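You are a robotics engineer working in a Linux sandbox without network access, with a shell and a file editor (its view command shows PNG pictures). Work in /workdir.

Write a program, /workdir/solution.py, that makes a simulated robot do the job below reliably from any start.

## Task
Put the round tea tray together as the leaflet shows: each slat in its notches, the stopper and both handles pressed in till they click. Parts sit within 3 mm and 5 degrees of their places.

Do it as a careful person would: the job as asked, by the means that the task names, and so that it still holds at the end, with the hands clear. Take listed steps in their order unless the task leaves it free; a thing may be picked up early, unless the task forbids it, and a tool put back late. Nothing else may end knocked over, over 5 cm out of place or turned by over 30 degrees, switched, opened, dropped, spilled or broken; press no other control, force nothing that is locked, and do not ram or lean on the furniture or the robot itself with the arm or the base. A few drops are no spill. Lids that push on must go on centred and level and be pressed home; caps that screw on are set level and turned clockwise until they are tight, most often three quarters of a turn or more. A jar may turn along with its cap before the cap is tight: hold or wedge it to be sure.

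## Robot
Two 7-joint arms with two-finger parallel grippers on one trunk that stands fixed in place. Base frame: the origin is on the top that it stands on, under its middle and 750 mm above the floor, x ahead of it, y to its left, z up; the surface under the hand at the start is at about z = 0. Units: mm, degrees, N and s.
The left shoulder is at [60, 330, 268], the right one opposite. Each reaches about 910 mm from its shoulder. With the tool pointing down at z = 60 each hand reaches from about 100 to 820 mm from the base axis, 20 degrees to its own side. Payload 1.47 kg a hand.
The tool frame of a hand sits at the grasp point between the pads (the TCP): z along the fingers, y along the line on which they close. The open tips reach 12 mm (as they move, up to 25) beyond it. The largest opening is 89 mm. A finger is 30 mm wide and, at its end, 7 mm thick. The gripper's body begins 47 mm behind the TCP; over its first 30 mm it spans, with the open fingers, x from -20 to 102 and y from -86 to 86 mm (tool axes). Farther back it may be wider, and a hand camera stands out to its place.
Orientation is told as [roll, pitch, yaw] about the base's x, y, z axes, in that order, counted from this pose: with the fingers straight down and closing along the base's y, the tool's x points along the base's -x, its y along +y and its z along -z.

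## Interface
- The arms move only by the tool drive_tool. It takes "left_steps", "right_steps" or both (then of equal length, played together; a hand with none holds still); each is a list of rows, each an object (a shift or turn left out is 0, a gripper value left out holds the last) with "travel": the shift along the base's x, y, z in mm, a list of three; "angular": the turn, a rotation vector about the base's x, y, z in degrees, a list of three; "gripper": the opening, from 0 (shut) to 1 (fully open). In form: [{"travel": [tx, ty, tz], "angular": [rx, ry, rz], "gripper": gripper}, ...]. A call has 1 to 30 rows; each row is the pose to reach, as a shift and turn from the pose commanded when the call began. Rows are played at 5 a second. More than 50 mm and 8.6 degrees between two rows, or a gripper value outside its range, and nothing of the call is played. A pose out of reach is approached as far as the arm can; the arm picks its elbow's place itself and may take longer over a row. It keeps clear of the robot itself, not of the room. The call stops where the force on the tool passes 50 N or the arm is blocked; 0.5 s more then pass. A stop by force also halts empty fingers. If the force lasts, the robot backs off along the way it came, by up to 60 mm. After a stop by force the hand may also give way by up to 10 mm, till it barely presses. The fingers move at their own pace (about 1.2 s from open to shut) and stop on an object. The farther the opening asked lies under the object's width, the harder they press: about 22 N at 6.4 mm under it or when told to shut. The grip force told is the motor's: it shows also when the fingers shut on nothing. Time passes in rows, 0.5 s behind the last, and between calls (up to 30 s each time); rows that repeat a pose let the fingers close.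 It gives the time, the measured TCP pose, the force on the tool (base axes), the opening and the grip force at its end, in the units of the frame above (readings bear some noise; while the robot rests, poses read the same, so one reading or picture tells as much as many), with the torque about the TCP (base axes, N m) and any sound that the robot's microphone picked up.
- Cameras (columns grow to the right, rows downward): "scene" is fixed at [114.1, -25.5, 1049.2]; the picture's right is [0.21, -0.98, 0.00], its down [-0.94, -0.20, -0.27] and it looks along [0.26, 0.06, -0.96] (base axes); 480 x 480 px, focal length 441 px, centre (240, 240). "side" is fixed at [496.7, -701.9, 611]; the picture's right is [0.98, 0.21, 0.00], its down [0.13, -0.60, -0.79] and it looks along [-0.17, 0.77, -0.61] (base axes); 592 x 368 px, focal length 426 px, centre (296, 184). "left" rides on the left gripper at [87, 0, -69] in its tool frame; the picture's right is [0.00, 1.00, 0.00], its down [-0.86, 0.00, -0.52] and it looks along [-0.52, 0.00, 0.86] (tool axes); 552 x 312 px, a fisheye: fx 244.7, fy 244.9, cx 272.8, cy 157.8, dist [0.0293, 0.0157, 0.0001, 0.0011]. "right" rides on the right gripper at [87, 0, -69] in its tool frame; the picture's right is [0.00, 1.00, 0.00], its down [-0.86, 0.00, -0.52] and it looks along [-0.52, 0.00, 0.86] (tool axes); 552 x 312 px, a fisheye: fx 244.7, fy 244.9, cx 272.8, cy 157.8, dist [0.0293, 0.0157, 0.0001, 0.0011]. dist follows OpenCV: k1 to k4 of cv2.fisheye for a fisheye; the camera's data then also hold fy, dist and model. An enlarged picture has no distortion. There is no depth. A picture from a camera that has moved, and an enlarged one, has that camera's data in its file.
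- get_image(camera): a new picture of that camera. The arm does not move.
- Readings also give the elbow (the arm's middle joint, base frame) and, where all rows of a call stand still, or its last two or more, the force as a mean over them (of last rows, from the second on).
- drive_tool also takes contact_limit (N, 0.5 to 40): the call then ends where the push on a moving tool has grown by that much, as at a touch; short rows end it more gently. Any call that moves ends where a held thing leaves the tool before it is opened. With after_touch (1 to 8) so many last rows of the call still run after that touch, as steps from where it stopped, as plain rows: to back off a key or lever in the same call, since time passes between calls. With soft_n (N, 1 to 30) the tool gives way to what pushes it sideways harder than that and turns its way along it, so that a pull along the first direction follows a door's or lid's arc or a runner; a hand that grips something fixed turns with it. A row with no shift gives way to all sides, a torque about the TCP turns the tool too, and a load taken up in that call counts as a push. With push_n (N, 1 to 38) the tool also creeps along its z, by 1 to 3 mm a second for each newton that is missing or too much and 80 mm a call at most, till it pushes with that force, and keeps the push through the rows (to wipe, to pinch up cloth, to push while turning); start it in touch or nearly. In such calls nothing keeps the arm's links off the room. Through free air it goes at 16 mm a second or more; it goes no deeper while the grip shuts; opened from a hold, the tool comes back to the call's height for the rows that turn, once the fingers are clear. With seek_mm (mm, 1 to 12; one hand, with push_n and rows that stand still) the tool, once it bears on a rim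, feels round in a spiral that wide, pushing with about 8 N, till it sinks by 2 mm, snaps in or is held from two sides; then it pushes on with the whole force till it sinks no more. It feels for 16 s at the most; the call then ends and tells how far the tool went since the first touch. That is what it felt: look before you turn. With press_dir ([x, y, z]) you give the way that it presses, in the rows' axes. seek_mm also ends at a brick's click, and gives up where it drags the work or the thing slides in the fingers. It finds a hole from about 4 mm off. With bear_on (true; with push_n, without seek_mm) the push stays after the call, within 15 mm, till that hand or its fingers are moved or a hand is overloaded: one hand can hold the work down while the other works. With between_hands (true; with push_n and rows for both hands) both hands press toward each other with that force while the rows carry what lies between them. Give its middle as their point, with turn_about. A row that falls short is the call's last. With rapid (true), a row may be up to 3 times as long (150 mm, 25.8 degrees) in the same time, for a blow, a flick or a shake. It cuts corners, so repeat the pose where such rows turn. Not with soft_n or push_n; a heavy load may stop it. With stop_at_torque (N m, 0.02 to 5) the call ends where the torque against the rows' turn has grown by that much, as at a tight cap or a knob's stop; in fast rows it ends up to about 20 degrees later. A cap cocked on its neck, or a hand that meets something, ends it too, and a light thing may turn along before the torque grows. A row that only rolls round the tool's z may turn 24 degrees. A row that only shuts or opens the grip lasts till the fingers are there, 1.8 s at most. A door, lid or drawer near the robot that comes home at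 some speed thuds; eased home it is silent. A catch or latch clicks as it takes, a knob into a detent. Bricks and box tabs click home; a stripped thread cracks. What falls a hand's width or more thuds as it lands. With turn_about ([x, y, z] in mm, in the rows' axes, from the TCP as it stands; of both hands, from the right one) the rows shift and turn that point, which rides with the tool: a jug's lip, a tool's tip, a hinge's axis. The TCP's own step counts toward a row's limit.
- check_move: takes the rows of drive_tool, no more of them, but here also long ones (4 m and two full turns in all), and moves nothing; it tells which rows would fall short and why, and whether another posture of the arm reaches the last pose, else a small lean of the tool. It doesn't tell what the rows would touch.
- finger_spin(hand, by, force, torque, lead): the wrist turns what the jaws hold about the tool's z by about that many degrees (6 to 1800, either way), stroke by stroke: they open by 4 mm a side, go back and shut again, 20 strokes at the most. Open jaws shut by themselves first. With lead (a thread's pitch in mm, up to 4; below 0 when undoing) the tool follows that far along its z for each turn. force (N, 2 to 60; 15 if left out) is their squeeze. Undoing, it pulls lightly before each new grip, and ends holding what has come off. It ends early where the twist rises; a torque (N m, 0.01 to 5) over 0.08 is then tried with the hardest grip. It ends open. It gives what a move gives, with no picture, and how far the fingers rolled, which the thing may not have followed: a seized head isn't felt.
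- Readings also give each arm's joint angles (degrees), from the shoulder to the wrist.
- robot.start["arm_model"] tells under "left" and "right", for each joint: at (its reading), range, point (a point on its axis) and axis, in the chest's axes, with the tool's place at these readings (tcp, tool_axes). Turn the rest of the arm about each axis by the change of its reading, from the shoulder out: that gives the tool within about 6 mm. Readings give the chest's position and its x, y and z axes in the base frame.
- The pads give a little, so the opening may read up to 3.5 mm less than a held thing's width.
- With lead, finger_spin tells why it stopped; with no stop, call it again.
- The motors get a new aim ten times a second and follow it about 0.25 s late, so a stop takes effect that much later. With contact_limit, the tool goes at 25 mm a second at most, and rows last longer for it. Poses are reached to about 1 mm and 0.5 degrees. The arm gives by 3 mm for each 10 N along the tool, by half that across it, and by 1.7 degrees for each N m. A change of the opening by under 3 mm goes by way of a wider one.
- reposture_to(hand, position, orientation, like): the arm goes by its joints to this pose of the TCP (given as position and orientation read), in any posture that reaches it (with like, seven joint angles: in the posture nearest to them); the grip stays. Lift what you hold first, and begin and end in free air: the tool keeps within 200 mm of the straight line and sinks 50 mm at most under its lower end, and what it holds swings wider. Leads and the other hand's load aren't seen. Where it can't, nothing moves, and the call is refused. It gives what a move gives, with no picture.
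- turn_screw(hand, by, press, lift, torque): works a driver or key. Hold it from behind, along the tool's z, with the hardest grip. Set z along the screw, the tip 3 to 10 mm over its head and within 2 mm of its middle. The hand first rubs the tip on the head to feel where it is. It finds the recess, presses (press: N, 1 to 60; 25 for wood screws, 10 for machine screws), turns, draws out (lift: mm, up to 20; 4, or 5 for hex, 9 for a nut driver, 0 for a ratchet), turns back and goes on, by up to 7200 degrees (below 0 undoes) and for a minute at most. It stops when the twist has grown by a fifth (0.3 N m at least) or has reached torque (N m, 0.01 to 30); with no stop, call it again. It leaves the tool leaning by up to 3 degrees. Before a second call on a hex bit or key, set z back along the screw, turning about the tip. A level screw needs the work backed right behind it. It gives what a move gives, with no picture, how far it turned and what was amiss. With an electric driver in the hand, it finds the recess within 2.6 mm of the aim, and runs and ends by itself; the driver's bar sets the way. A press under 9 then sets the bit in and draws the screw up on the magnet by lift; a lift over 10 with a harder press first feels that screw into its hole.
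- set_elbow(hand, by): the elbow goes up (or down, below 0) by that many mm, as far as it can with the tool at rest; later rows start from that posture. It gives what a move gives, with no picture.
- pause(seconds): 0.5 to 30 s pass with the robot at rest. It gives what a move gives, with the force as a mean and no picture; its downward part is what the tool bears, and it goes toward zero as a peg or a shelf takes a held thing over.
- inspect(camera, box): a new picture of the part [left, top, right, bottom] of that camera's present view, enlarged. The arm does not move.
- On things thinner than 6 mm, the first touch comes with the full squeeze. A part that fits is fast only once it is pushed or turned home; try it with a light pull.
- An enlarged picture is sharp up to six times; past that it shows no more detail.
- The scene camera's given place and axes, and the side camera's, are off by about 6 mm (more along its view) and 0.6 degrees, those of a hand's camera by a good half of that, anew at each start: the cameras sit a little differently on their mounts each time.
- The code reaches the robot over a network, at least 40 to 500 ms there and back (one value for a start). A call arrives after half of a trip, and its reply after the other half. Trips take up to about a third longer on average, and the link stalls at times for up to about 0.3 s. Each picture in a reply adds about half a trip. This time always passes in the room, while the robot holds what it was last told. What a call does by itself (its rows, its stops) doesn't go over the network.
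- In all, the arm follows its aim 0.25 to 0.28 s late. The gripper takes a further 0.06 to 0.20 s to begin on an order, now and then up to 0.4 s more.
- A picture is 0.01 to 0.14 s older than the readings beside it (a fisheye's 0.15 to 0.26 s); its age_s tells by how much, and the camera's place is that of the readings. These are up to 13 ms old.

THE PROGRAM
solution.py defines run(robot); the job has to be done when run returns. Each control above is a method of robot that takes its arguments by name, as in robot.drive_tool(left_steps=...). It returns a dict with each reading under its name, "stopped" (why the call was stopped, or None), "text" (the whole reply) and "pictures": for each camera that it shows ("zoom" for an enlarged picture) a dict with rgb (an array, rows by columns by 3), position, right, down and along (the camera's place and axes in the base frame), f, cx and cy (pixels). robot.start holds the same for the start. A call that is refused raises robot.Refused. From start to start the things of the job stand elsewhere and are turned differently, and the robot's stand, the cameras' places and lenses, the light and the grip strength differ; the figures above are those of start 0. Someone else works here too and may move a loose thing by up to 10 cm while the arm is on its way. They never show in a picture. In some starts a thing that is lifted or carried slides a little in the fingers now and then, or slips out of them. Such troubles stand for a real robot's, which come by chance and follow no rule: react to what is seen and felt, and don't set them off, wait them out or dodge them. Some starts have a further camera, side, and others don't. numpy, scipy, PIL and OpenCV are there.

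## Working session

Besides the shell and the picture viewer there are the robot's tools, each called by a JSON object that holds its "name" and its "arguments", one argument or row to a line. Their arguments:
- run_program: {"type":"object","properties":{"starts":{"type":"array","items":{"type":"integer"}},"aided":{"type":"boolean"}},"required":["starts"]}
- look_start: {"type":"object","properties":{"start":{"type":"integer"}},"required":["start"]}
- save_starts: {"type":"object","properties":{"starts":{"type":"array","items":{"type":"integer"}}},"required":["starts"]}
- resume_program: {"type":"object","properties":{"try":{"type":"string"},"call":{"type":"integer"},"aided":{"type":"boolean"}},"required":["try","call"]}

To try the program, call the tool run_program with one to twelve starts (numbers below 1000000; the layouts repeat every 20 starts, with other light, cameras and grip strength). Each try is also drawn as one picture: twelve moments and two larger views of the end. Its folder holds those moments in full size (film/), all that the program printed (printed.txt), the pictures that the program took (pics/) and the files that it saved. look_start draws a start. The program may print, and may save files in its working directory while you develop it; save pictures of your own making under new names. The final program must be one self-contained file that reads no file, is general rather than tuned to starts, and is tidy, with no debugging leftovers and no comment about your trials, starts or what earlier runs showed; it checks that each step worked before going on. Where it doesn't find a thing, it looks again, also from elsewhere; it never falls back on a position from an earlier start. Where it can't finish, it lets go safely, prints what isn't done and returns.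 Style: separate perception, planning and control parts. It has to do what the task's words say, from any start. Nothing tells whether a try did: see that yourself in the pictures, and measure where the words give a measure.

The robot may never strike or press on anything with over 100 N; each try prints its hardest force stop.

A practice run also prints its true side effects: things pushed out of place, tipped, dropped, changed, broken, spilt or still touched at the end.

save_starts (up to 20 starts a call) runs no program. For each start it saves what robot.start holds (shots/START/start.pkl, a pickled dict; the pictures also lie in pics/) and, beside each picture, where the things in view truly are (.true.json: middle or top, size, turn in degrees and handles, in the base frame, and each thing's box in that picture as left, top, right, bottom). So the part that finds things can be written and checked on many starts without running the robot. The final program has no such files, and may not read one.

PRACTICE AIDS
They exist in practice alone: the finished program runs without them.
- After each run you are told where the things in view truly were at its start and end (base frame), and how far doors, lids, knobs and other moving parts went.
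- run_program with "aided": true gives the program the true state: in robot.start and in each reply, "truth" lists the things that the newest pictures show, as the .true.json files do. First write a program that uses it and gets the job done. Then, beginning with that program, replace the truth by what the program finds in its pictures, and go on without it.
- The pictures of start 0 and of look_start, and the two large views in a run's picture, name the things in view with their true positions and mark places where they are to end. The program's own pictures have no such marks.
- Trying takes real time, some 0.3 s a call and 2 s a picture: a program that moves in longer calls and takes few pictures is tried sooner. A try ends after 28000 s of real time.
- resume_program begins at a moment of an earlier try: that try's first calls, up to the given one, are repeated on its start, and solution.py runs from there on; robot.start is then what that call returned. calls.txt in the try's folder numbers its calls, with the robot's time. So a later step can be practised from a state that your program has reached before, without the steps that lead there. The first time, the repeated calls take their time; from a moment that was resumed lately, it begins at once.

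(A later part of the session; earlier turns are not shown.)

View /workdir/pics/m.png

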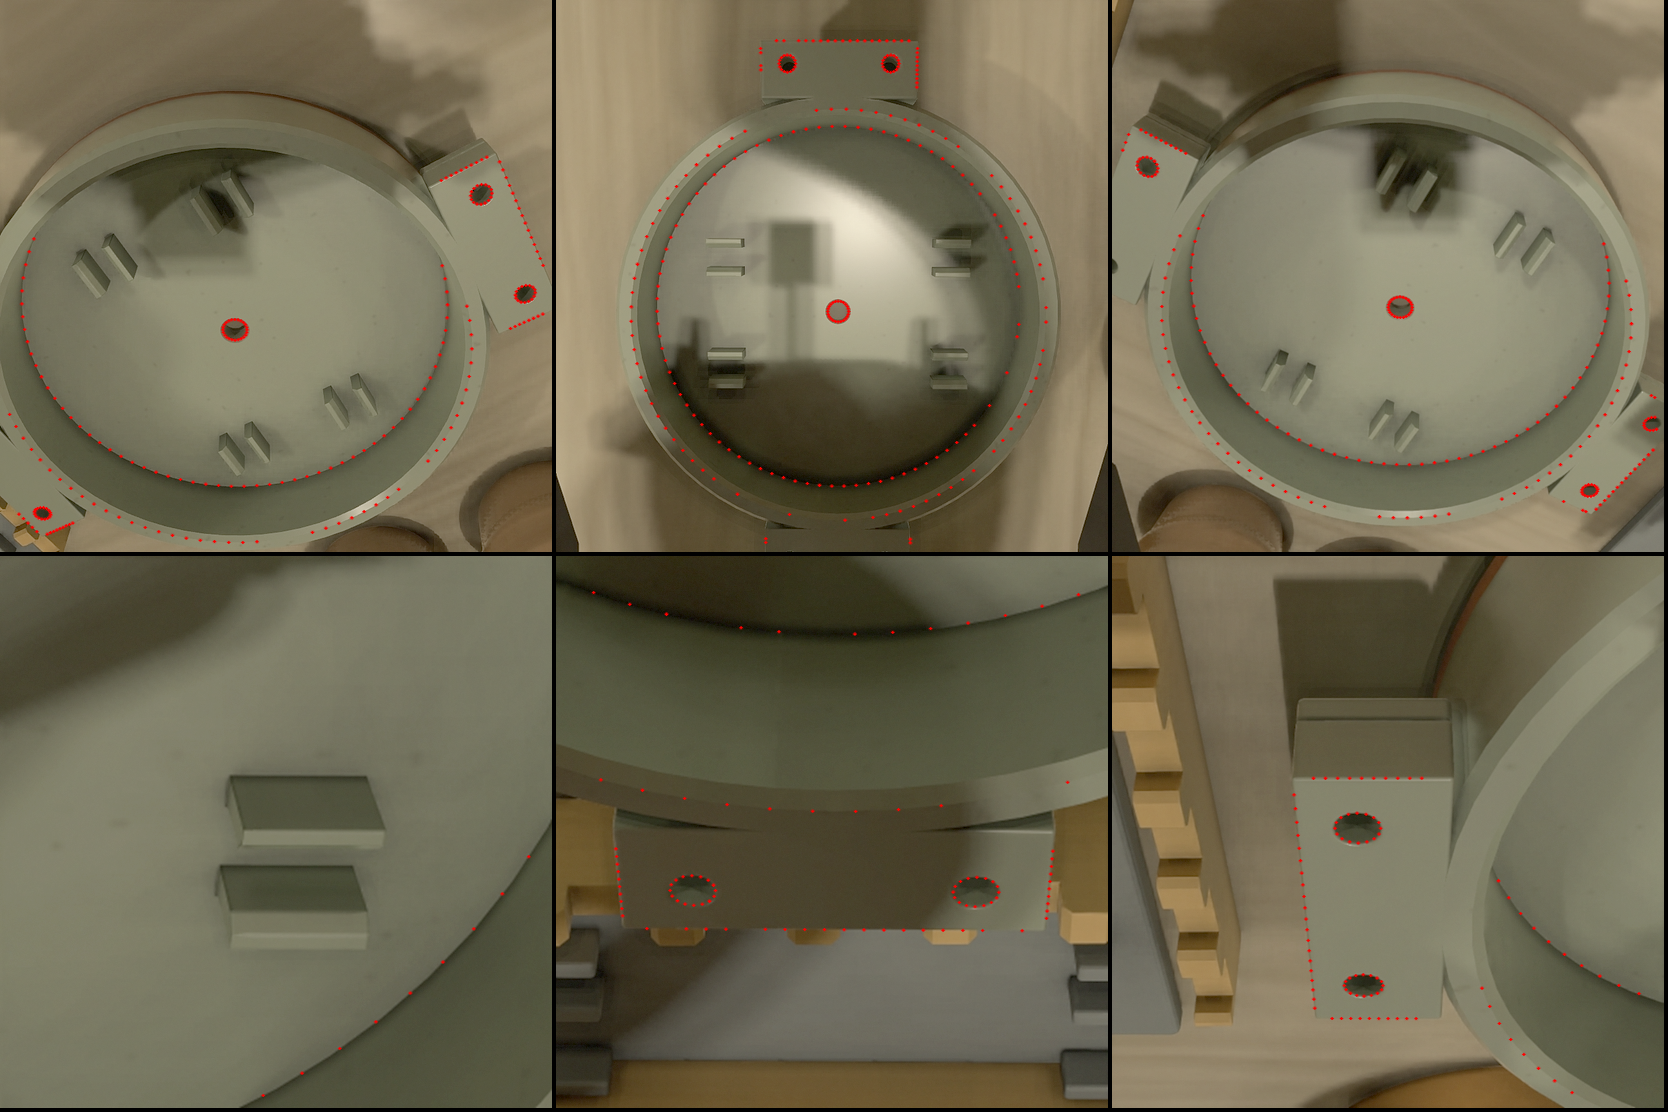

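```bash
cd /workdir; ls; ls src dev runs; cat src/00_head.py src/10_geometry.py; cat dev/xlib.py
```

```text
build_x.sh
dev
mont.py
pics
runs
shots
solution.py
src
start0
truths.py
dev:
a1.py
ba0.py
cal0.pkl
kin0.py
meas.py
ortho0.py
xlib.py

runs:
002_start0
003_start0
004_start0
005_start0
005_start20
005_start40

src:
00_head.py
10_geometry.py
"""Puts the round tea tray together in the leaflet's order.

The hand cameras survey the table, are calibrated on the tub and then measure
each part before it is gripped, in the fingers and after it is fitted. A part
that lies the wrong way up is passed from one hand to the other.

Sections: geometry, shapes, perception, planning, control, the job.
"""
import itertools
from dataclasses import dataclass, field

import cv2
import numpy as np
from scipy import ndimage
from scipy.spatial import ConvexHull, cKDTree
from scipy.spatial.transform import Rotation
# ======================================================================
# Geometry: poses are 4 x 4 matrices, lengths mm, angles degrees
# ======================================================================

X, Y, Z = np.eye(3)
TOOL_DOWN = np.diag([-1.0, 1.0, -1.0])


def unit(v):
    v = np.asarray(v, float)
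    return v / np.maximum(np.linalg.norm(v, axis=-1, keepdims=True), 1e-9)


def rot(vector):
    """Rotation matrix of a rotation vector in degrees."""
    return Rotation.from_rotvec(np.asarray(vector, float), degrees=True).as_matrix()


def rotvec(matrix):
    return Rotation.from_matrix(matrix).as_rotvec(degrees=True)


def pose(position=(0, 0, 0), rotation=None):
    T = np.eye(4)
    T[:3, 3] = position
    if rotation is not None:
        T[:3, :3] = rotation
    return T


def spin(vector):
    return pose(rotation=rot(vector))


def inv(T):
    return pose(-T[:3, :3].T @ T[:3, 3], T[:3, :3].T)


def apply(T, points):
    return np.asarray(points, float) @ T[:3, :3].T + T[:3, 3]


def shifted(T, shift):
    return pose(shift) @ T


def nudged(T, step):
    """T moved in its own frame by three shifts and a rotation vector."""
    return T @ pose(step[:3], rot(step[3:]))


def blend(A, B, share):
    """The pose that share of the straight way from A to B."""
    turn = rotvec(B[:3, :3] @ A[:3, :3].T)
    return pose(A[:3, 3] + share * (B[:3, 3] - A[:3, 3]), rot(share * turn) @ A[:3, :3])


def gap(A, B):
    """Distance and angle between two poses."""
    return np.linalg.norm(A[:3, 3] - B[:3, 3]), np.linalg.norm(rotvec(A[:3, :3].T @ B[:3, :3]))


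def angle_between(a, b):
    return np.degrees(np.arccos(np.clip(unit(a) @ unit(b), -1, 1)))


def heading(v):
    return np.degrees(np.arctan2(v[1], v[0]))


def frame_from(x=None, y=None, z=None):
    """Rotation with two given axes; z, or else x, is kept exactly."""
    if z is not None:
        z = unit(z)
        y = unit(np.cross(z, x if x is not None else np.cross(y, z)))
        return np.column_stack([np.cross(y, z), y, z])
    x = unit(x)
    z = unit(np.cross(x, y))
    return np.column_stack([x, np.cross(z, x), z])


def tool_rotation(yaw, pitch=0.0):
    """Fingers down, turned by yaw; a positive pitch points the hand camera more steeply down."""
    return rot(yaw * Z) @ rot(pitch * Y) @ TOOL_DOWN


def ring(radius, z, count, centre=(0, 0)):
    t = np.linspace(0, 2 * np.pi, count, endpoint=False)
    return np.column_stack([centre[0] + radius * np.cos(t), centre[1] + radius * np.sin(t), np.full(count, float(z))])


class Boxes:
    """Boxes along the axes of one frame, each given as (x0, x1, y0, y1, z0, z1)."""

    def __init__(self, limits, T=None):
        self.limits = np.asarray(limits, float).reshape(-1, 3, 2)
        self.low, self.high = self.limits.min(2), self.limits.max(2)
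        self.T = np.eye(4) if T is None else T

    def at(self, T):
        return Boxes(self.limits, T)

    def distance(self, points):
        """Signed distance of each point from the nearest box."""
        p = apply(inv(self.T), points)[:, None]
        out = np.maximum(self.low - p, p - self.high)
        return (np.linalg.norm(np.maximum(out, 0), axis=2) + np.minimum(out.max(2), 0)).min(1)

    def hides(self, points, eye, margin=0.0):
        """Which points a box covers as seen from eye."""
        back = inv(self.T)
        origin = apply(back, eye)
        ray = (apply(back, points) - origin)[:, None] + 1e-9
        a, b = (self.low - margin - origin) / ray, (self.high + margin - origin) / ray
        enter, leave = np.minimum(a, b).max(2), np.maximum(a, b).min(2)
        return ((enter < leave) & (enter < 1) & (leave > 0)).any(1)

    def corners(self):
        pick = np.array(list(itertools.product((0, 1), repeat=3)), bool)
        return apply(self.T, np.where(pick[None], self.high[:, None], self.low[:, None]))

    def surface(self, step):
        """Points on the boxes' faces."""
        clouds = []
        for low, high in zip(self.low, self.high):
            lines = [np.linspace(a, b, int(np.ceil((b - a) / step)) + 1) for a, b in zip(low, high)]
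            p = np.stack(np.meshgrid(*lines, indexing="ij"), -1).reshape(-1, 3)
            clouds.append(p[((p == low) | (p == high)).any(1)])
        return apply(self.T, np.vstack(clouds))
import numpy as np, cv2, pickle, time
from scipy.spatial.transform import Rotation as Rot
R0=np.diag([-1.,1,-1])
def rpy(r,p,y): return Rot.from_euler('xyz',[r,p,y],degrees=True).as_matrix()@R0
def rv(v): return Rot.from_rotvec(np.asarray(v,float),degrees=True).as_matrix()
CAMP=np.array([87,0,-69.]); CAMR=np.array([[0,1,0],[-.8556,0,-.5177],[-.5177,0,.8556]])
class X:
    def __init__(s,robot):
        s.r=robot; s.last=robot.start; s.log=[]; s.n=0
    def pose(s,h):
        return np.array(s.last[h+'_position'],float), rpy(*s.last[h+'_orientation'])
    def call(s,name,**k):
        o=getattr(s.r,name)(**k)
        if 'left_position' in o: s.last=o
        s.log.append((name,k,{a:b for a,b in o.items() if a!='pictures'}))
        return o
    def rows(s,h,p,R,g=None,step=45,ang=8,n=1):
        p0,Ra=s.pose(h)
        if p is None: p=p0
        if R is None: R=Ra
        w=Rot.from_matrix(R@Ra.T).as_rotvec(degrees=True); d=np.array(p,float)-p0
        n=int(max(n,np.ceil(np.linalg.norm(d)/step),np.ceil(np.linalg.norm(w)/ang)))
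        rows=[{'travel':(d*(i+1)/n).tolist(),'angular':(w*(i+1)/n).tolist()} for i in range(n)]
        if g is not None:
            for r in rows: r['gripper']=g
        return rows
    def move(s,h,p=None,R=None,g=None,step=45,ang=8,n=1,hold=0,quiet=False,**k):
        rows=s.rows(h,p,R,g,step,ang,n)
        rows+= [rows[-1]]*hold
        o=s.call('drive_tool',**{h+'_steps':rows},**k)
        if not quiet: s.show(h,o,p)
        return o
    def show(s,h,o,p=None):
        extra=[l for l in o['text'].split('\n') if not l.startswith(('left_','right_','chest','clock','truth','left joints allow','right joints allow'))]
        print(h,'want',None if p is None else np.round(p,1).tolist(),'at',o[h+'_position'],o[h+'_orientation'],'F',o[h+'_wrist_force'],'T',o[h+'_wrist_torque'],'op',o[h+'_opening'],o[h+'_gripper_force'],'q',o[h+'_joint angles'],o['stopped'],extra)
    def grip(s,h,g):
        o=s.call('drive_tool',**{h+'_steps':[{'gripper':g}]}); s.show(h,o); return o
    def fish(s,h,pts):
        p,R=s.pose(h); c=((np.atleast_2d(pts)-p)@R-CAMP)@CAMR.T
        r=np.hypot(c[:,0],c[:,1])+1e-9; t=np.arctan2(r,c[:,2]); td=t*(1+.0293*t**2+.0157*t**4+.0001*t**6+.0011*t**8)
        return np.c_[272.8+244.7*td*c[:,0]/r,157.8+244.9*td*c[:,1]/r]
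    def zoom(s,h,c,rad,tag=''):
        pts=np.array(c,float)+rad*np.vstack([np.eye(3)[:2],-np.eye(3)[:2]])
        uv=s.fish(h,pts); lo=np.maximum(uv.min(0),0); hi=np.minimum(uv.max(0),[552,312])
        return s.box(h,[int(lo[0]),int(lo[1]),int(hi[0]),int(hi[1])],tag)
    def box(s,h,box,tag=''):
        o=s.r.inspect(camera=h,box=box); z=o['pictures']['zoom']
        s.log.append(('pic',dict(h=h,box=box,tag=tag,read={a:b for a,b in s.last.items() if a!='pictures'},truth=o.get('truth')),z))
        return z
    def view(s,h,target,dist,R):
        """put the camera dist from target, looking at it, with tool axes R"""
        along=R@CAMR[2]
        return np.array(target,float)-dist*along-R@CAMP
    def save(s): pickle.dump(s.log,open('log.pkl','wb'))

# ---- kinematics
BASE={'left':np.array([60,330,268.]),'right':np.array([60,-330,268.])}
JP=np.array([[0,0,0],[0,0,0],[0,0,293],[52.5,0,293],[-25,0,635.5],[-25,0,635.5],[-101,0,732.5]],float)
TCP0=np.array([-101,0,882.3]); RT0=np.diag([-1.,-1,1])
LIM=np.array([[-175,175],[-116,118],[-175,175],[-3,181],[-175,175],[-95,178],[-175,175]],float)
def axes(h):
    s=-1 if h=='left' else 1
    return np.array([[0,0,s],[0,1,0]]*3+[[0,0,s]],float)
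def rod(a,t):
    K=np.array([[0,-a[2],a[1]],[a[2],0,-a[0]],[-a[1],a[0],0]]); return np.eye(3)+np.sin(t)*K+(1-np.cos(t))*K@K
def fk(h,q):
    R=np.eye(3); t=BASE[h].copy(); P=[];A=[]
    for a,p,x in zip(axes(h),JP,np.radians(q)):
        P.append(R@p+t); A.append(R@a); Ri=rod(a,x); t=R@(p-Ri@p)+t; R=R@Ri
    return R@TCP0+t,R@RT0,np.array(P),np.array(A)
def ik(h,p,R,q0,fix3=None):
    q=np.array(q0,float)
    if fix3 is not None: q[2]=fix3
    for it in range(100):
        pf,Rf,P,A=fk(h,q)
        e=np.r_[(p-pf)/200,Rot.from_matrix(R@Rf.T).as_rotvec()]
        if np.abs(e).max()<1e-4: break
        J=np.vstack([np.cross(A,pf-P).T/200,A.T])
        if fix3 is not None: J[:,2]=0
        dq=J.T@np.linalg.solve(J@J.T+1e-3*np.eye(6),e); dq*=min(1,.3/np.abs(dq).max()); q+=np.degrees(dq)
    q=(q+180)%360-180
    return q,np.abs(e).max()
def planar(h,p,R,j3=0):
    p=np.array(p,float); w=p-R[:,2]*247-BASE[h]; s=-1 if h=='left' else 1
    a=np.degrees(np.arctan2(w[1],w[0])); yaw=np.degrees(np.arctan2(-R[1,0],-R[0,0]))
    return ik(h,p,R,[s*a,-10,0,120,0,70,(-s*(yaw-a))%360-180],j3)
def orient(R): return Rot.from_matrix(R@R0).as_euler('xyz',degrees=True)
def go(x,h,p,R,j3=0):
    q,e=planar(h,p,R,j3); t=x.last['clock']; t1=time.time()
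    try:
        o=x.call('reposture_to',hand=h,position=[float(v) for v in p],orientation=orient(R).tolist(),like=q.tolist())
    except Exception as ex:
        print('REFUSED',h,np.round(p),np.round(q),ex); return False
    print('go like',np.round(q,1).tolist(),'dt',round(o['clock']-t,1),round(time.time()-t1,1),end=' '); x.show(h,o,p); return True
```

```bash
cd /workdir; cat dev/ba0.py; cat dev/meas.py; cat truths.py; python truths.py | head -60
```

```text
import sys; sys.path.insert(0,'/workdir/dev')
from meas import pics,sheet
import xlib
exec(open('/workdir/src/00_head.py').read()); exec(open('/workdir/src/10_geometry.py').read())
from scipy.optimize import least_squares
np.set_printoptions(precision=2,suppress=True,linewidth=200)
V=[(k,p) for k,p in pics('003_start0')]+[(k,p) for k,p in pics('004_start0') if k['tag'] in('tubc','guide','ear')]+[pics('005_start0')[4]]
D0=dict(ez=41,ex=32,ey=115,hx=21,hy=106,hr=3.6,fz=8,fr=88,dr=5.5,ri=88,riz=40,gx0=45,gx1=60,gz=18,gya=19,gyb=33.5)
def model(d):
    P=[];T=[];G=[]
    def circ(r,z,n,c,g):
        p=ring(r,z,n,c); P.append(p); T.append(np.cross(Z,ring(1,0,n))); G.extend([g]*n)
    def line(a,b,n,g):
        t=(np.arange(n)+.5)[:,None]/n; a=np.array(a,float);b=np.array(b,float); P.append(a+t*(b-a)); T.append(np.tile(unit(b-a),(n,1))); G.extend([g]*n)
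    for s in (1,-1):
        line((-d['ex']+2,s*d['ey'],d['ez']),(d['ex']-2,s*d['ey'],d['ez']),20,'earout')
        for t in (1,-1):
            line((t*d['ex'],s*96,d['ez']),(t*d['ex'],s*113,d['ez']),10,'earside')
            circ(d['hr'],d['ez'],16,(t*d['hx'],s*d['hy']),'hole')
    circ(d['fr'],d['fz'],90,(0,0),'floor'); circ(d['dr'],d['fz'],24,(0,0),'drain'); circ(d['ri'],d['riz'],90,(0,0),'rimin')
    return np.vstack(P),np.vstack(T),np.array(G)
def camT(k,p,mode):
    if mode=='cam': return pose(p['position'],Rotation.from_matrix(np.array([p['right'],p['down'],p['along']]).T).as_matrix())
    h=k['h'];r=k['read']
    if mode=='tcp': Tt=pose(r[h+'_position'],xlib.rpy(*r[h+'_orientation']))
    else: Tt=pose(*xlib.fk(h,r[h+'_joint angles'])[:2])
    return Tt@pose(xlib.CAMP,Rotation.from_matrix(xlib.CAMR.T).as_matrix())
def proj(T,p,P):
    c=apply(inv(T),P); return np.c_[p['cx']+p['f']*c[:,0]/c[:,2]-.5,p['cy']+p['f']*c[:,1]/c[:,2]-.5],c[:,2]
keys=['ez','ex','ey','hx','hy','hr','fz','fr','dr','ri','riz']
def unpack(x):
    d=dict(D0); d.update({k:D0[k]+v for k,v in zip(keys,x[15:])})
    return {'left':x[:6],'right':x[6:12]},pose([302+x[12],x[13],0],rot(x[14]*Z)),d
L=[cv2.GaussianBlur(np.log(p['rgb'].astype('f4').mean(2)+10),(0,0),.8) for k,p in V]
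x=np.zeros(15+len(keys)); base=[camT(k,p,'cam') for k,p in V]; extra=np.zeros((len(V),6))
for it,reach in enumerate([4,4,3,3,2,2,1.5,1.5,1,1,1,.8,.8]):
    dl,Tt,d=unpack(x); P,T,G=model(d); W=apply(Tt,P); obs=[]
    for i,(k,p) in enumerate(V):
        Tc=nudged(nudged(base[i],dl[k['h']]),extra[i]); uv,z=proj(Tc,p,W); t=unit(proj(Tc,p,apply(Tt,P+T*.1))[0]-uv); n=np.c_[-t[:,1],t[:,0]]
        eye=apply(inv(Tt),Tc[:3,3]); s=(42-P[:,2])/(eye[2]-P[:,2]); q=P+s[:,None]*(eye-P)
        ok=(uv>8).all(1)&(uv<544).all(1)&~(np.isin(G,['floor','drain'])&(np.hypot(q[:,0],q[:,1])>86))
        ok&=~((G=='rimin')&(((eye[:2]-P[:,:2])*P[:,:2]).sum(1)>-1500))
        if it<4: ok&=G!='rimin'
        r=max(3,int(reach*p['f']/np.median(z))); S=np.arange(-r-1,r+2)
        pts=(uv[:,None]+S[None,:,None]*n[:,None]).astype('f4'); pr=cv2.remap(L[i],pts[...,0],pts[...,1],cv2.INTER_LINEAR,borderMode=cv2.BORDER_REPLICATE)
        g=np.abs(pr[:,2:]-pr[:,:-2]); j=np.clip(g.argmax(1),1,2*r-1); a=np.arange(len(j)); g0,g1,g2=g[a,j-1],g[a,j],g[a,j+1]
        off=j-r+np.clip(.5*(g0-g2)/np.minimum(g0-2*g1+g2,-1e-6),-1,1); ok&=(g1>.03)&(g1>=g0)&(g1>=g2)
        obs.append((ok,(uv+off[:,None]*n)[ok],n[ok],(z/p['f'])[ok]))
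    def resv(i,dl,W,e):
        k,p=V[i]; ok,m,n,sc=obs[i]; return ((proj(nudged(nudged(base[i],dl[k['h']]),e),p,W[ok])[0]-m)*n).sum(1)*sc
    def res(x):
        dl,Tt,d=unpack(x); W=apply(Tt,model(d)[0])
        return np.concatenate([resv(i,dl,W,0*extra[i]) for i in range(len(V))]+[x[:12]/np.tile([3,3,3,.4,.4,.4],2)*.3,x[15:]*(.1 if it>2 else 3),[(d['ez']-42)*1]])
    s=least_squares(res,x,loss='cauchy',f_scale=max(.3,reach/3)); x=s.x
    if it>5:
        dl,Tt,d=unpack(x); W=apply(Tt,model(d)[0])
        for i in range(len(V)): extra[i]=least_squares(lambda e:np.r_[resv(i,dl,W,e),e/np.array([.3,.3,.3,.05,.05,.05])*.3],extra[i],loss='cauchy',f_scale=.3).x
    print(it,np.median(np.abs(s.fun)),x[:15])
print({k:round(v,2) for k,v in d.items()})
for i,(k,p) in enumerate(V): print(i,k['h'],extra[i],len(obs[i][1]),np.median(np.abs(resv(i,dl,W,extra[i]))).round(3),np.median(np.abs(resv(i,dl,W,0*extra[i]))).round(3))
import pickle; pickle.dump((dl,Tt,d),open('/workdir/dev/cal0.pkl','wb'))
ims=[]
for i in (1,3,8,15,16,17):
    k,p=V[i]; im=(255*(p['rgb'][...,::-1]/255.)**.6).astype('u1').copy(); uv,_=proj(nudged(nudged(base[i],dl[k['h']]),extra[i]),p,W)
    for u in uv[obs[i][0]]: cv2.circle(im,tuple(int(round(v*8)) for v in u),8,(0,0,255),-1,cv2.LINE_AA,3)
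    ims.append(im)
sheet([ims[:3],ims[3:]])
import sys; sys.path.insert(0,'/workdir/dev')
from xlib import *
def pics(run): return [(k,o) for n,k,o in pickle.load(open(f'/workdir/runs/{run}/log.pkl','rb')) if n=='pic']
def plane(p,o,a,b,ar,br,s,grid=10,gamma=.6):
    A,B=np.meshgrid(np.arange(ar[0],ar[1],1/s),np.arange(br[0],br[1],1/s))
    P=np.array(o,float)+A[...,None]*np.array(a)+B[...,None]*np.array(b)-p['position']
    c=P@np.array([p['right'],p['down'],p['along']]).T
    u=p['cx']+p['f']*c[...,0]/c[...,2]-.5; v=p['cy']+p['f']*c[...,1]/c[...,2]-.5
    im=cv2.remap(p['rgb'],u.astype('f4'),v.astype('f4'),cv2.INTER_CUBIC)[...,::-1]
    im=(255*(im/255.)**gamma).astype('u1').copy(); g=im.copy()
    for t in range(int(np.ceil(ar[0]/grid))*grid,int(ar[1]),grid):
        x=int(round((t-ar[0])*s)); cv2.line(g,(x,0),(x,g.shape[0]),(255,255,0)); cv2.putText(im,str(t),(x+1,12),0,.35,(0,255,255))
    for t in range(int(np.ceil(br[0]/grid))*grid,int(br[1]),grid):
        y=int(round((t-br[0])*s)); cv2.line(g,(0,y),(g.shape[1],y),(255,255,0)); cv2.putText(im,str(t),(1,y-1),0,.35,(0,255,255))
    return cv2.addWeighted(im,.7,g,.3,0)
def sheet(rows,out='/workdir/pics/m.png'):
    R=[]
    for r in rows:
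        H=max(i.shape[0] for i in r); R.append(np.hstack([cv2.copyMakeBorder(i,0,H-i.shape[0]+4,0,4,0) for i in r]))
    W=max(i.shape[1] for i in R); cv2.imwrite(out,np.vstack([cv2.copyMakeBorder(i,0,0,0,W-i.shape[1],0) for i in R]))
import json,glob,sys
for s in range(20):
    seen={}
    for f in sorted(glob.glob(f'shots/{s}/pics/*.true.json')):
        for t in json.load(open(f))['things']:
            seen[(t['name'],tuple(t['centre']))]=t
    print('---',s)
    for k in sorted(seen):
        t=seen[k]
        if 'kettle lid' in k[0]: continue
        print('  ',t['name'],t['centre'],t.get('size'),t.get('yaw'),t.get('tilt'),t.get('foot_top_z'))
--- 0
   brass handle [198.0, -299.0, 22.0] [11.0, 53.0, 43.0] -156.0 0 [0.0, 43.0]
   brass handle [487.0, -295.0, 22.0] [11.0, 53.0, 43.0] -26.0 0 [0.0, 43.0]
   electric kettle [511.0, -140.0, 74.0] [172.0, 124.0, 147.0] -99.0 0 [0.0, 147.0]
   long pale slat [251.0, 391.0, 17.0] [161.0, 13.0, 14.0] 133.0 0 [10.0, 24.0]
   long pale slat [288.0, 303.0, 20.0] [161.0, 13.0, 14.0] 0.0 0 [13.0, 27.0]
   longest dark slat [288.0, 245.0, 20.0] [168.0, 13.0, 14.0] 0.0 0 [13.0, 27.0]
   notched bearer [287.0, -140.0, 12.0] [158.0, 8.0, 24.0] -179.0 0 [0.0, 24.0]
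   notched bearer [302.0, -206.0, 20.0] [158.0, 8.0, 24.0] 0.0 0 [8.0, 32.0]
   red drain stopper [338.0, -294.0, 19.0] [19.0, 19.0, 22.0] -90.0 0 [8.0, 30.0]
   short dark slat [288.0, 274.0, 20.0] [138.0, 13.0, 14.0] 0.0 0 [13.0, 27.0]
   short dark slat [289.0, 216.0, 20.0] [138.0, 13.0, 14.0] 0.0 0 [13.0, 27.0]
   short pale slat [454.0, 242.0, 15.0] [84.0, 13.0, 14.0] -15.0 90 [8.0, 21.0]
   short pale slat [560.0, 239.0, 7.0] [84.0, 13.0, 14.0] -78.0 0 [0.0, 14.0]
   stoneware cup [468.0, -13.0, 35.0] [75.0, 77.0, 71.0] 111.0 0 [0.0, 71.0]
--- 1
   brass handle [196.0, -355.0, 22.0] [11.0, 53.0, 43.0] -132.0 0 [0.0, 43.0]
   brass handle [342.0, -248.0, 31.0] [11.0, 53.0, 43.0] -90.0 0 [10.0, 53.0]
   electric kettle [511.0, -140.0, 74.0] [172.0, 124.0, 147.0] -99.0 0 [0.0, 147.0]
   long pale slat [317.0, 288.0, 20.0] [161.0, 13.0, 14.0] 0.0 0 [13.0, 27.0]
   long pale slat [439.0, 324.0, 7.0] [161.0, 13.0, 14.0] 1.0 0 [0.0, 14.0]
   longest dark slat [317.0, 230.0, 20.0] [168.0, 13.0, 14.0] 0.0 0 [13.0, 27.0]
   notched bearer [302.0, -206.0, 20.0] [158.0, 8.0, 24.0] 0.0 0 [8.0, 32.0]
   notched bearer [416.0, -227.0, 12.0] [158.0, 8.0, 24.0] 90.0 0 [0.0, 24.0]
   red drain stopper [167.0, -209.0, 9.0] [19.0, 19.0, 22.0] 61.0 100 [-5.0, 22.0]
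   short dark slat [317.0, 201.0, 20.0] [138.0, 13.0, 14.0] 0.0 0 [13.0, 27.0]
   short dark slat [319.0, 164.0, 20.0] [138.0, 13.0, 14.0] 7.0 0 [13.0, 27.0]
   short pale slat [276.0, 383.0, 17.0] [84.0, 13.0, 14.0] -15.0 0 [10.0, 24.0]
   short pale slat [553.0, 203.0, 7.0] [84.0, 13.0, 14.0] 70.0 0 [0.0, 14.0]
   slat board [362.0, 230.0, 7.0] [160.0, 310.0, 13.0] -90.0 0 [0.0, 13.0]
--- 2
   brass handle [209.0, -243.0, 11.0] [11.0, 53.0, 43.0] -167.0 82 [-2.0, 25.0]
   brass handle [343.0, -294.0, 14.0] [11.0, 53.0, 43.0] -33.0 68 [-4.0, 32.0]
   earbud case [432.0, 446.0, 7.0] [62.0, 46.0, 14.0] -66.0 0 [0.0, 14.0]
   earbud case lid [432.0, 446.0, 20.0] None None None None
   long pale slat [317.0, 288.0, 20.0] [161.0, 13.0, 14.0] 0.0 0 [13.0, 27.0]
   long pale slat [403.0, 174.0, 18.0] [161.0, 13.0, 14.0] -172.0 2 [8.0, 29.0]
   longest dark slat [317.0, 230.0, 20.0] [168.0, 13.0, 14.0] 0.0 0 [13.0, 27.0]
   notched bearer [309.0, -199.0, 20.0] [158.0, 8.0, 24.0] -6.0 0 [8.0, 32.0]
   notched bearer [312.0, -163.0, 20.0] [158.0, 8.0, 24.0] -6.0 0 [8.0, 32.0]
   red drain stopper [257.0, -298.0, 19.0] [19.0, 19.0, 22.0] -82.0 0 [8.0, 30.0]
   short dark slat [315.0, 396.0, 17.0] [138.0, 13.0, 14.0] 146.0 0 [10.0, 24.0]
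   short dark slat [317.0, 259.0, 20.0] [138.0, 13.0, 14.0] 0.0 0 [13.0, 27.0]
   short pale slat [513.0, 323.0, 7.0] [84.0, 13.0, 14.0] -4.0 90 [0.0, 13.0]
   short pale slat [561.0, 205.0, 7.0] [84.0, 13.0, 14.0] 116.0 0 [0.0, 14.0]
--- 3
   brass handle [300.0, -241.0, 31.0] [11.0, 53.0, 43.0] -89.0 0 [10.0, 53.0]
   brass handle [318.0, -272.0, 30.0] [11.0, 53.0, 43.0] -87.0 0 [8.0, 51.0]
   electric kettle [461.0, -140.0, 74.0] [172.0, 124.0, 147.0] -99.0 0 [0.0, 147.0]
   long pale slat [226.0, 319.0, 13.0] [161.0, 13.0, 14.0] 13.0 16 [-1.0, 26.0]
   long pale slat [267.0, 172.0, 20.0] [161.0, 13.0, 14.0] 0.0 0 [13.0, 27.0]
   longest dark slat [484.0, 262.0, 7.0] [168.0, 13.0, 14.0] 87.0 0 [0.0, 14.0]
   notched bearer [258.0, -164.0, 20.0] [158.0, 8.0, 24.0] 1.0 0 [8.0, 32.0]
   notched bearer [259.0, -200.0, 20.0] [158.0, 8.0, 24.0] 1.0 0 [8.0, 32.0]
   red drain stopper [151.0, -248.0, 11.0] [19.0, 19.0, 22.0] -159.0 0 [0.0, 22.0]
   short dark slat [267.0, 201.0, 20.0] [138.0, 13.0, 14.0] 0.0 0 [13.0, 27.0]
   short dark slat [267.0, 259.0, 20.0] [138.0, 13.0, 14.0] 0.0 0 [13.0, 27.0]
   short pale slat [403.0, 296.0, 15.0] [84.0, 13.0, 14.0] 179.0 0 [8.0, 22.0]
   short pale slat [417.0, 191.0, 18.0] [84.0, 13.0, 14.0] -148.0 8 [8.0, 29.0]
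   stoneware cup [418.0, -13.0, 35.0] [75.0, 77.0, 71.0] 111.0 0 [0.0, 71.0]Traceback (most recent call last):
  File "/workdir/truths.py", line 11, in <module>
    print('  ',t['name'],t['centre'],t.get('size'),t.get('yaw'),t.get('tilt'),t.get('foot_top_z'))
    ~~~~~^^^^^^^^^^^^^^^^^^^^^^^^^^^^^^^^^^^^^^^^^^^^^^^^^^^^^^^^^^^^^^^^^^^^^^^^^^^^^^^^^^^^^^^^^
BrokenPipeError: [Errno 32] Broken pipe
```

View /workdir/start0/pics/000_scene.png

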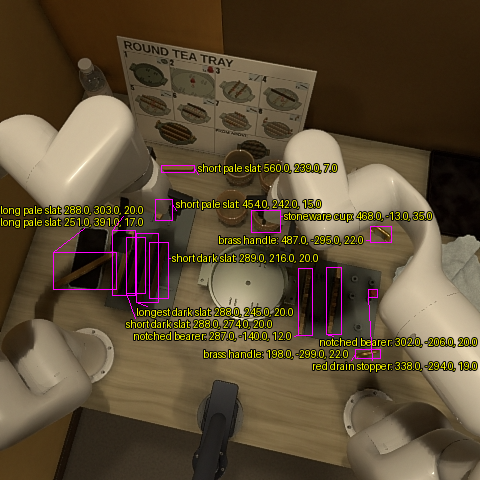

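View /workdir/start0/pics/000_side.png

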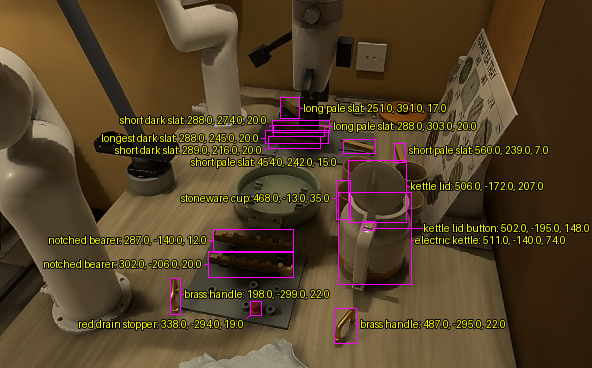

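```bash
cd /workdir; python - <<'E'
import pickle,json,glob,numpy as np
s=pickle.load(open('shots/0/start.pkl','rb'))
print(s.keys()); print(json.dumps(s['arm_model']['left'])[:1500])
for i in range(20):
    s=pickle.load(open(f'shots/{i}/start.pkl','rb'))
    T={}
    for f in glob.glob(f'shots/{i}/pics/*.true.json'):
        for t in json.load(open(f))['things']: T[(t['name'],tuple(t['centre']))]=t
    k=[t['centre'] for t in T.values() if t['name']=='electric kettle']; tub=[(t['centre'],t['yaw']) for t in T.values() if 'tub' in t['name']]
    sl=[t for t in T.values() if t['name'].endswith('slat')]
    my=max(t['centre'][1]+abs(np.sin(np.radians(t['yaw'])))*t['size'][0]/2 for t in sl); mc=max(t['centre'][1] for t in sl)
    print(i,s['left_position'],s['left_elbow'],s['right_position'],'kettle',k,tub,len(sl),round(my),mc,'side' in s['pictures'])
E
```

```text
dict_keys(['stopped', 'text', 'clock', 'left_position', 'left_orientation', 'left_wrist_force', 'left_wrist_torque', 'left_opening', 'left_gripper_force', 'left_joint angles', 'left_elbow', 'right_position', 'right_orientation', 'right_wrist_force', 'right_wrist_torque', 'right_opening', 'right_gripper_force', 'right_joint angles', 'right_elbow', 'chest position', 'chest axes', 'pictures', 'arm_model'])
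{"at": [39.11, -32.57, -9.39, 128.35, -5.07, 83.9, -148.29], "range": [[-175.0, 175.0], [-116.0, 118.0], [-175.0, 175.0], [-3.0, 181.0], [-175.0, 175.0], [-95.0, 178.0], [-175.0, 175.0]], "point": [[60.0, 330.0, 0.0], [60.0, 330.0, 0.0], [-62.4, 429.5, 246.9], [-23.1, 408.6, 274.8], [277.1, 231.1, 315.2], [277.1, 231.1, 315.2], [341.8, 191.1, 218.2]], "axis": [[0.0, 0.0, -1.0], [0.6308, 0.776, 0.0], [0.4178, -0.3396, -0.8427], [0.5157, 0.8523, -0.0878], [-0.8458, 0.5228, 0.1063], [0.5257, 0.8506, 0.0001], [0.0, -0.0001, 1.0]], "slides": [false, false, false, false, false, false, false], "tcp": [341.8, 191.1, 68.4], "tool_axes": [[-1.0, 0.0002, 0.0], [0.0002, 1.0, 0.0001], [0.0, 0.0001, -1.0]]}
0 [341.9, 191.1, 336.3] [-22.5, 410.6, 542.4] [387.1, -59.6, 271.4] kettle [[511.0, -140.0, 74.0]] [] 7 450 391.0 True
1 [369.1, 279.3, 328.0] [-37.8, 403.0, 538.5] [382.4, -83.6, 346.2] kettle [[511.0, -140.0, 74.0]] [] 7 394 383.0 True
2 [407.8, 344.7, 260.1] [-5.7, 235.1, 541.9] [462.6, -7.9, 353.4] kettle [] [] 7 435 396.0 True
3 [398.1, 356.0, 340.4] [103.8, 93.3, 444.7] [457.9, -68.1, 271.3] kettle [[461.0, -140.0, 74.0]] [] 7 346 319.0 True
4 [379.3, 265.2, 305.8] [-27.8, 396.1, 544.2] [387.0, -60.1, 270.5] kettle [[511.0, -140.0, 74.0]] [] 7 411 378.0 True
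5 [428.4, 476.6, 263.9] [61.8, 268.8, 558.9] [462.9, -3.2, 319.7] kettle [] [] 7 472 438.0 True
6 [346.7, 366.3, 353.4] [-44.3, 215.9, 521.3] [462.5, 10.9, 291.3] kettle [[511.0, -40.0, 74.0]] [] 7 512 490.0 True
7 [423.6, 506.4, 292.7] [51.4, 304.3, 565.4] [385.9, 67.4, 320.1] kettle [] [] 7 450 448.0 True
8 [412.7, 441.5, 289.5] [35.1, 246.4, 552.7] [390.5, 30.5, 287.6] kettle [] [] 7 454 412.0 True
9 [339.1, 196.1, 345.2] [-52.4, 367.8, 544.6] [443.9, -130.3, 290.3] kettle [[511.0, -190.0, 74.0]] [] 7 381 373.0 True
10 [399.4, 233.6, 325.3] [15.5, 420.5, 549.4] [452.3, -97.6, 253.5] kettle [[511.0, -140.0, 74.0]] [] 7 380 380.0 True
11 [428.1, 288.0, 295.2] [18.8, 412.2, 553.0] [456.3, -78.6, 254.7] kettle [[511.0, -140.0, 74.0]] [] 7 423 360.0 True
12 [256.8, 385.2, 301.5] [-76.4, 139.6, 453.1] [549.8, -330.2, 216.2] kettle [] [] 7 436 399.0 True
13 [368.9, 279.3, 356.3] [-44.5, 366.1, 544.3] [455.3, -83.5, 257.1] kettle [[461.0, -190.0, 74.0]] [] 7 394 368.0 True
14 [414.2, 416.6, 331.2] [10.9, 283.7, 557.9] [388.2, -51.7, 297.8] kettle [[461.0, -90.0, 74.0]] [] 7 431 398.0 True
15 [414.1, 336.9, 253.8] [11.5, 193.6, 530.3] [388.3, -52.3, 282.5] kettle [] [] 7 367 301.0 True
16 [405.5, 378.3, 308.2] [10.3, 217.5, 540.6] [388.3, -50.1, 285.6] kettle [[511.0, -140.0, 74.0]] [] 7 479 403.0 True
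17 [386.4, 254.3, 312.4] [-27.8, 363.7, 550.4] [493.5, -57.4, 346.8] kettle [[511.0, -190.0, 74.0]] [] 7 340 300.0 True
18 [386.2, 255.0, 314.5] [-27.4, 355.3, 552.5] [439.0, -146.8, 286.3] kettle [[461.0, -190.0, 74.0]] [] 7 365 307.0 True
19 [373.6, 273.1, 341.9] [-23.7, 415.7, 540.7] [575.0, -66.9, 264.0] kettle [[511.0, -140.0, 74.0]] [] 7 396 378.0 True
```

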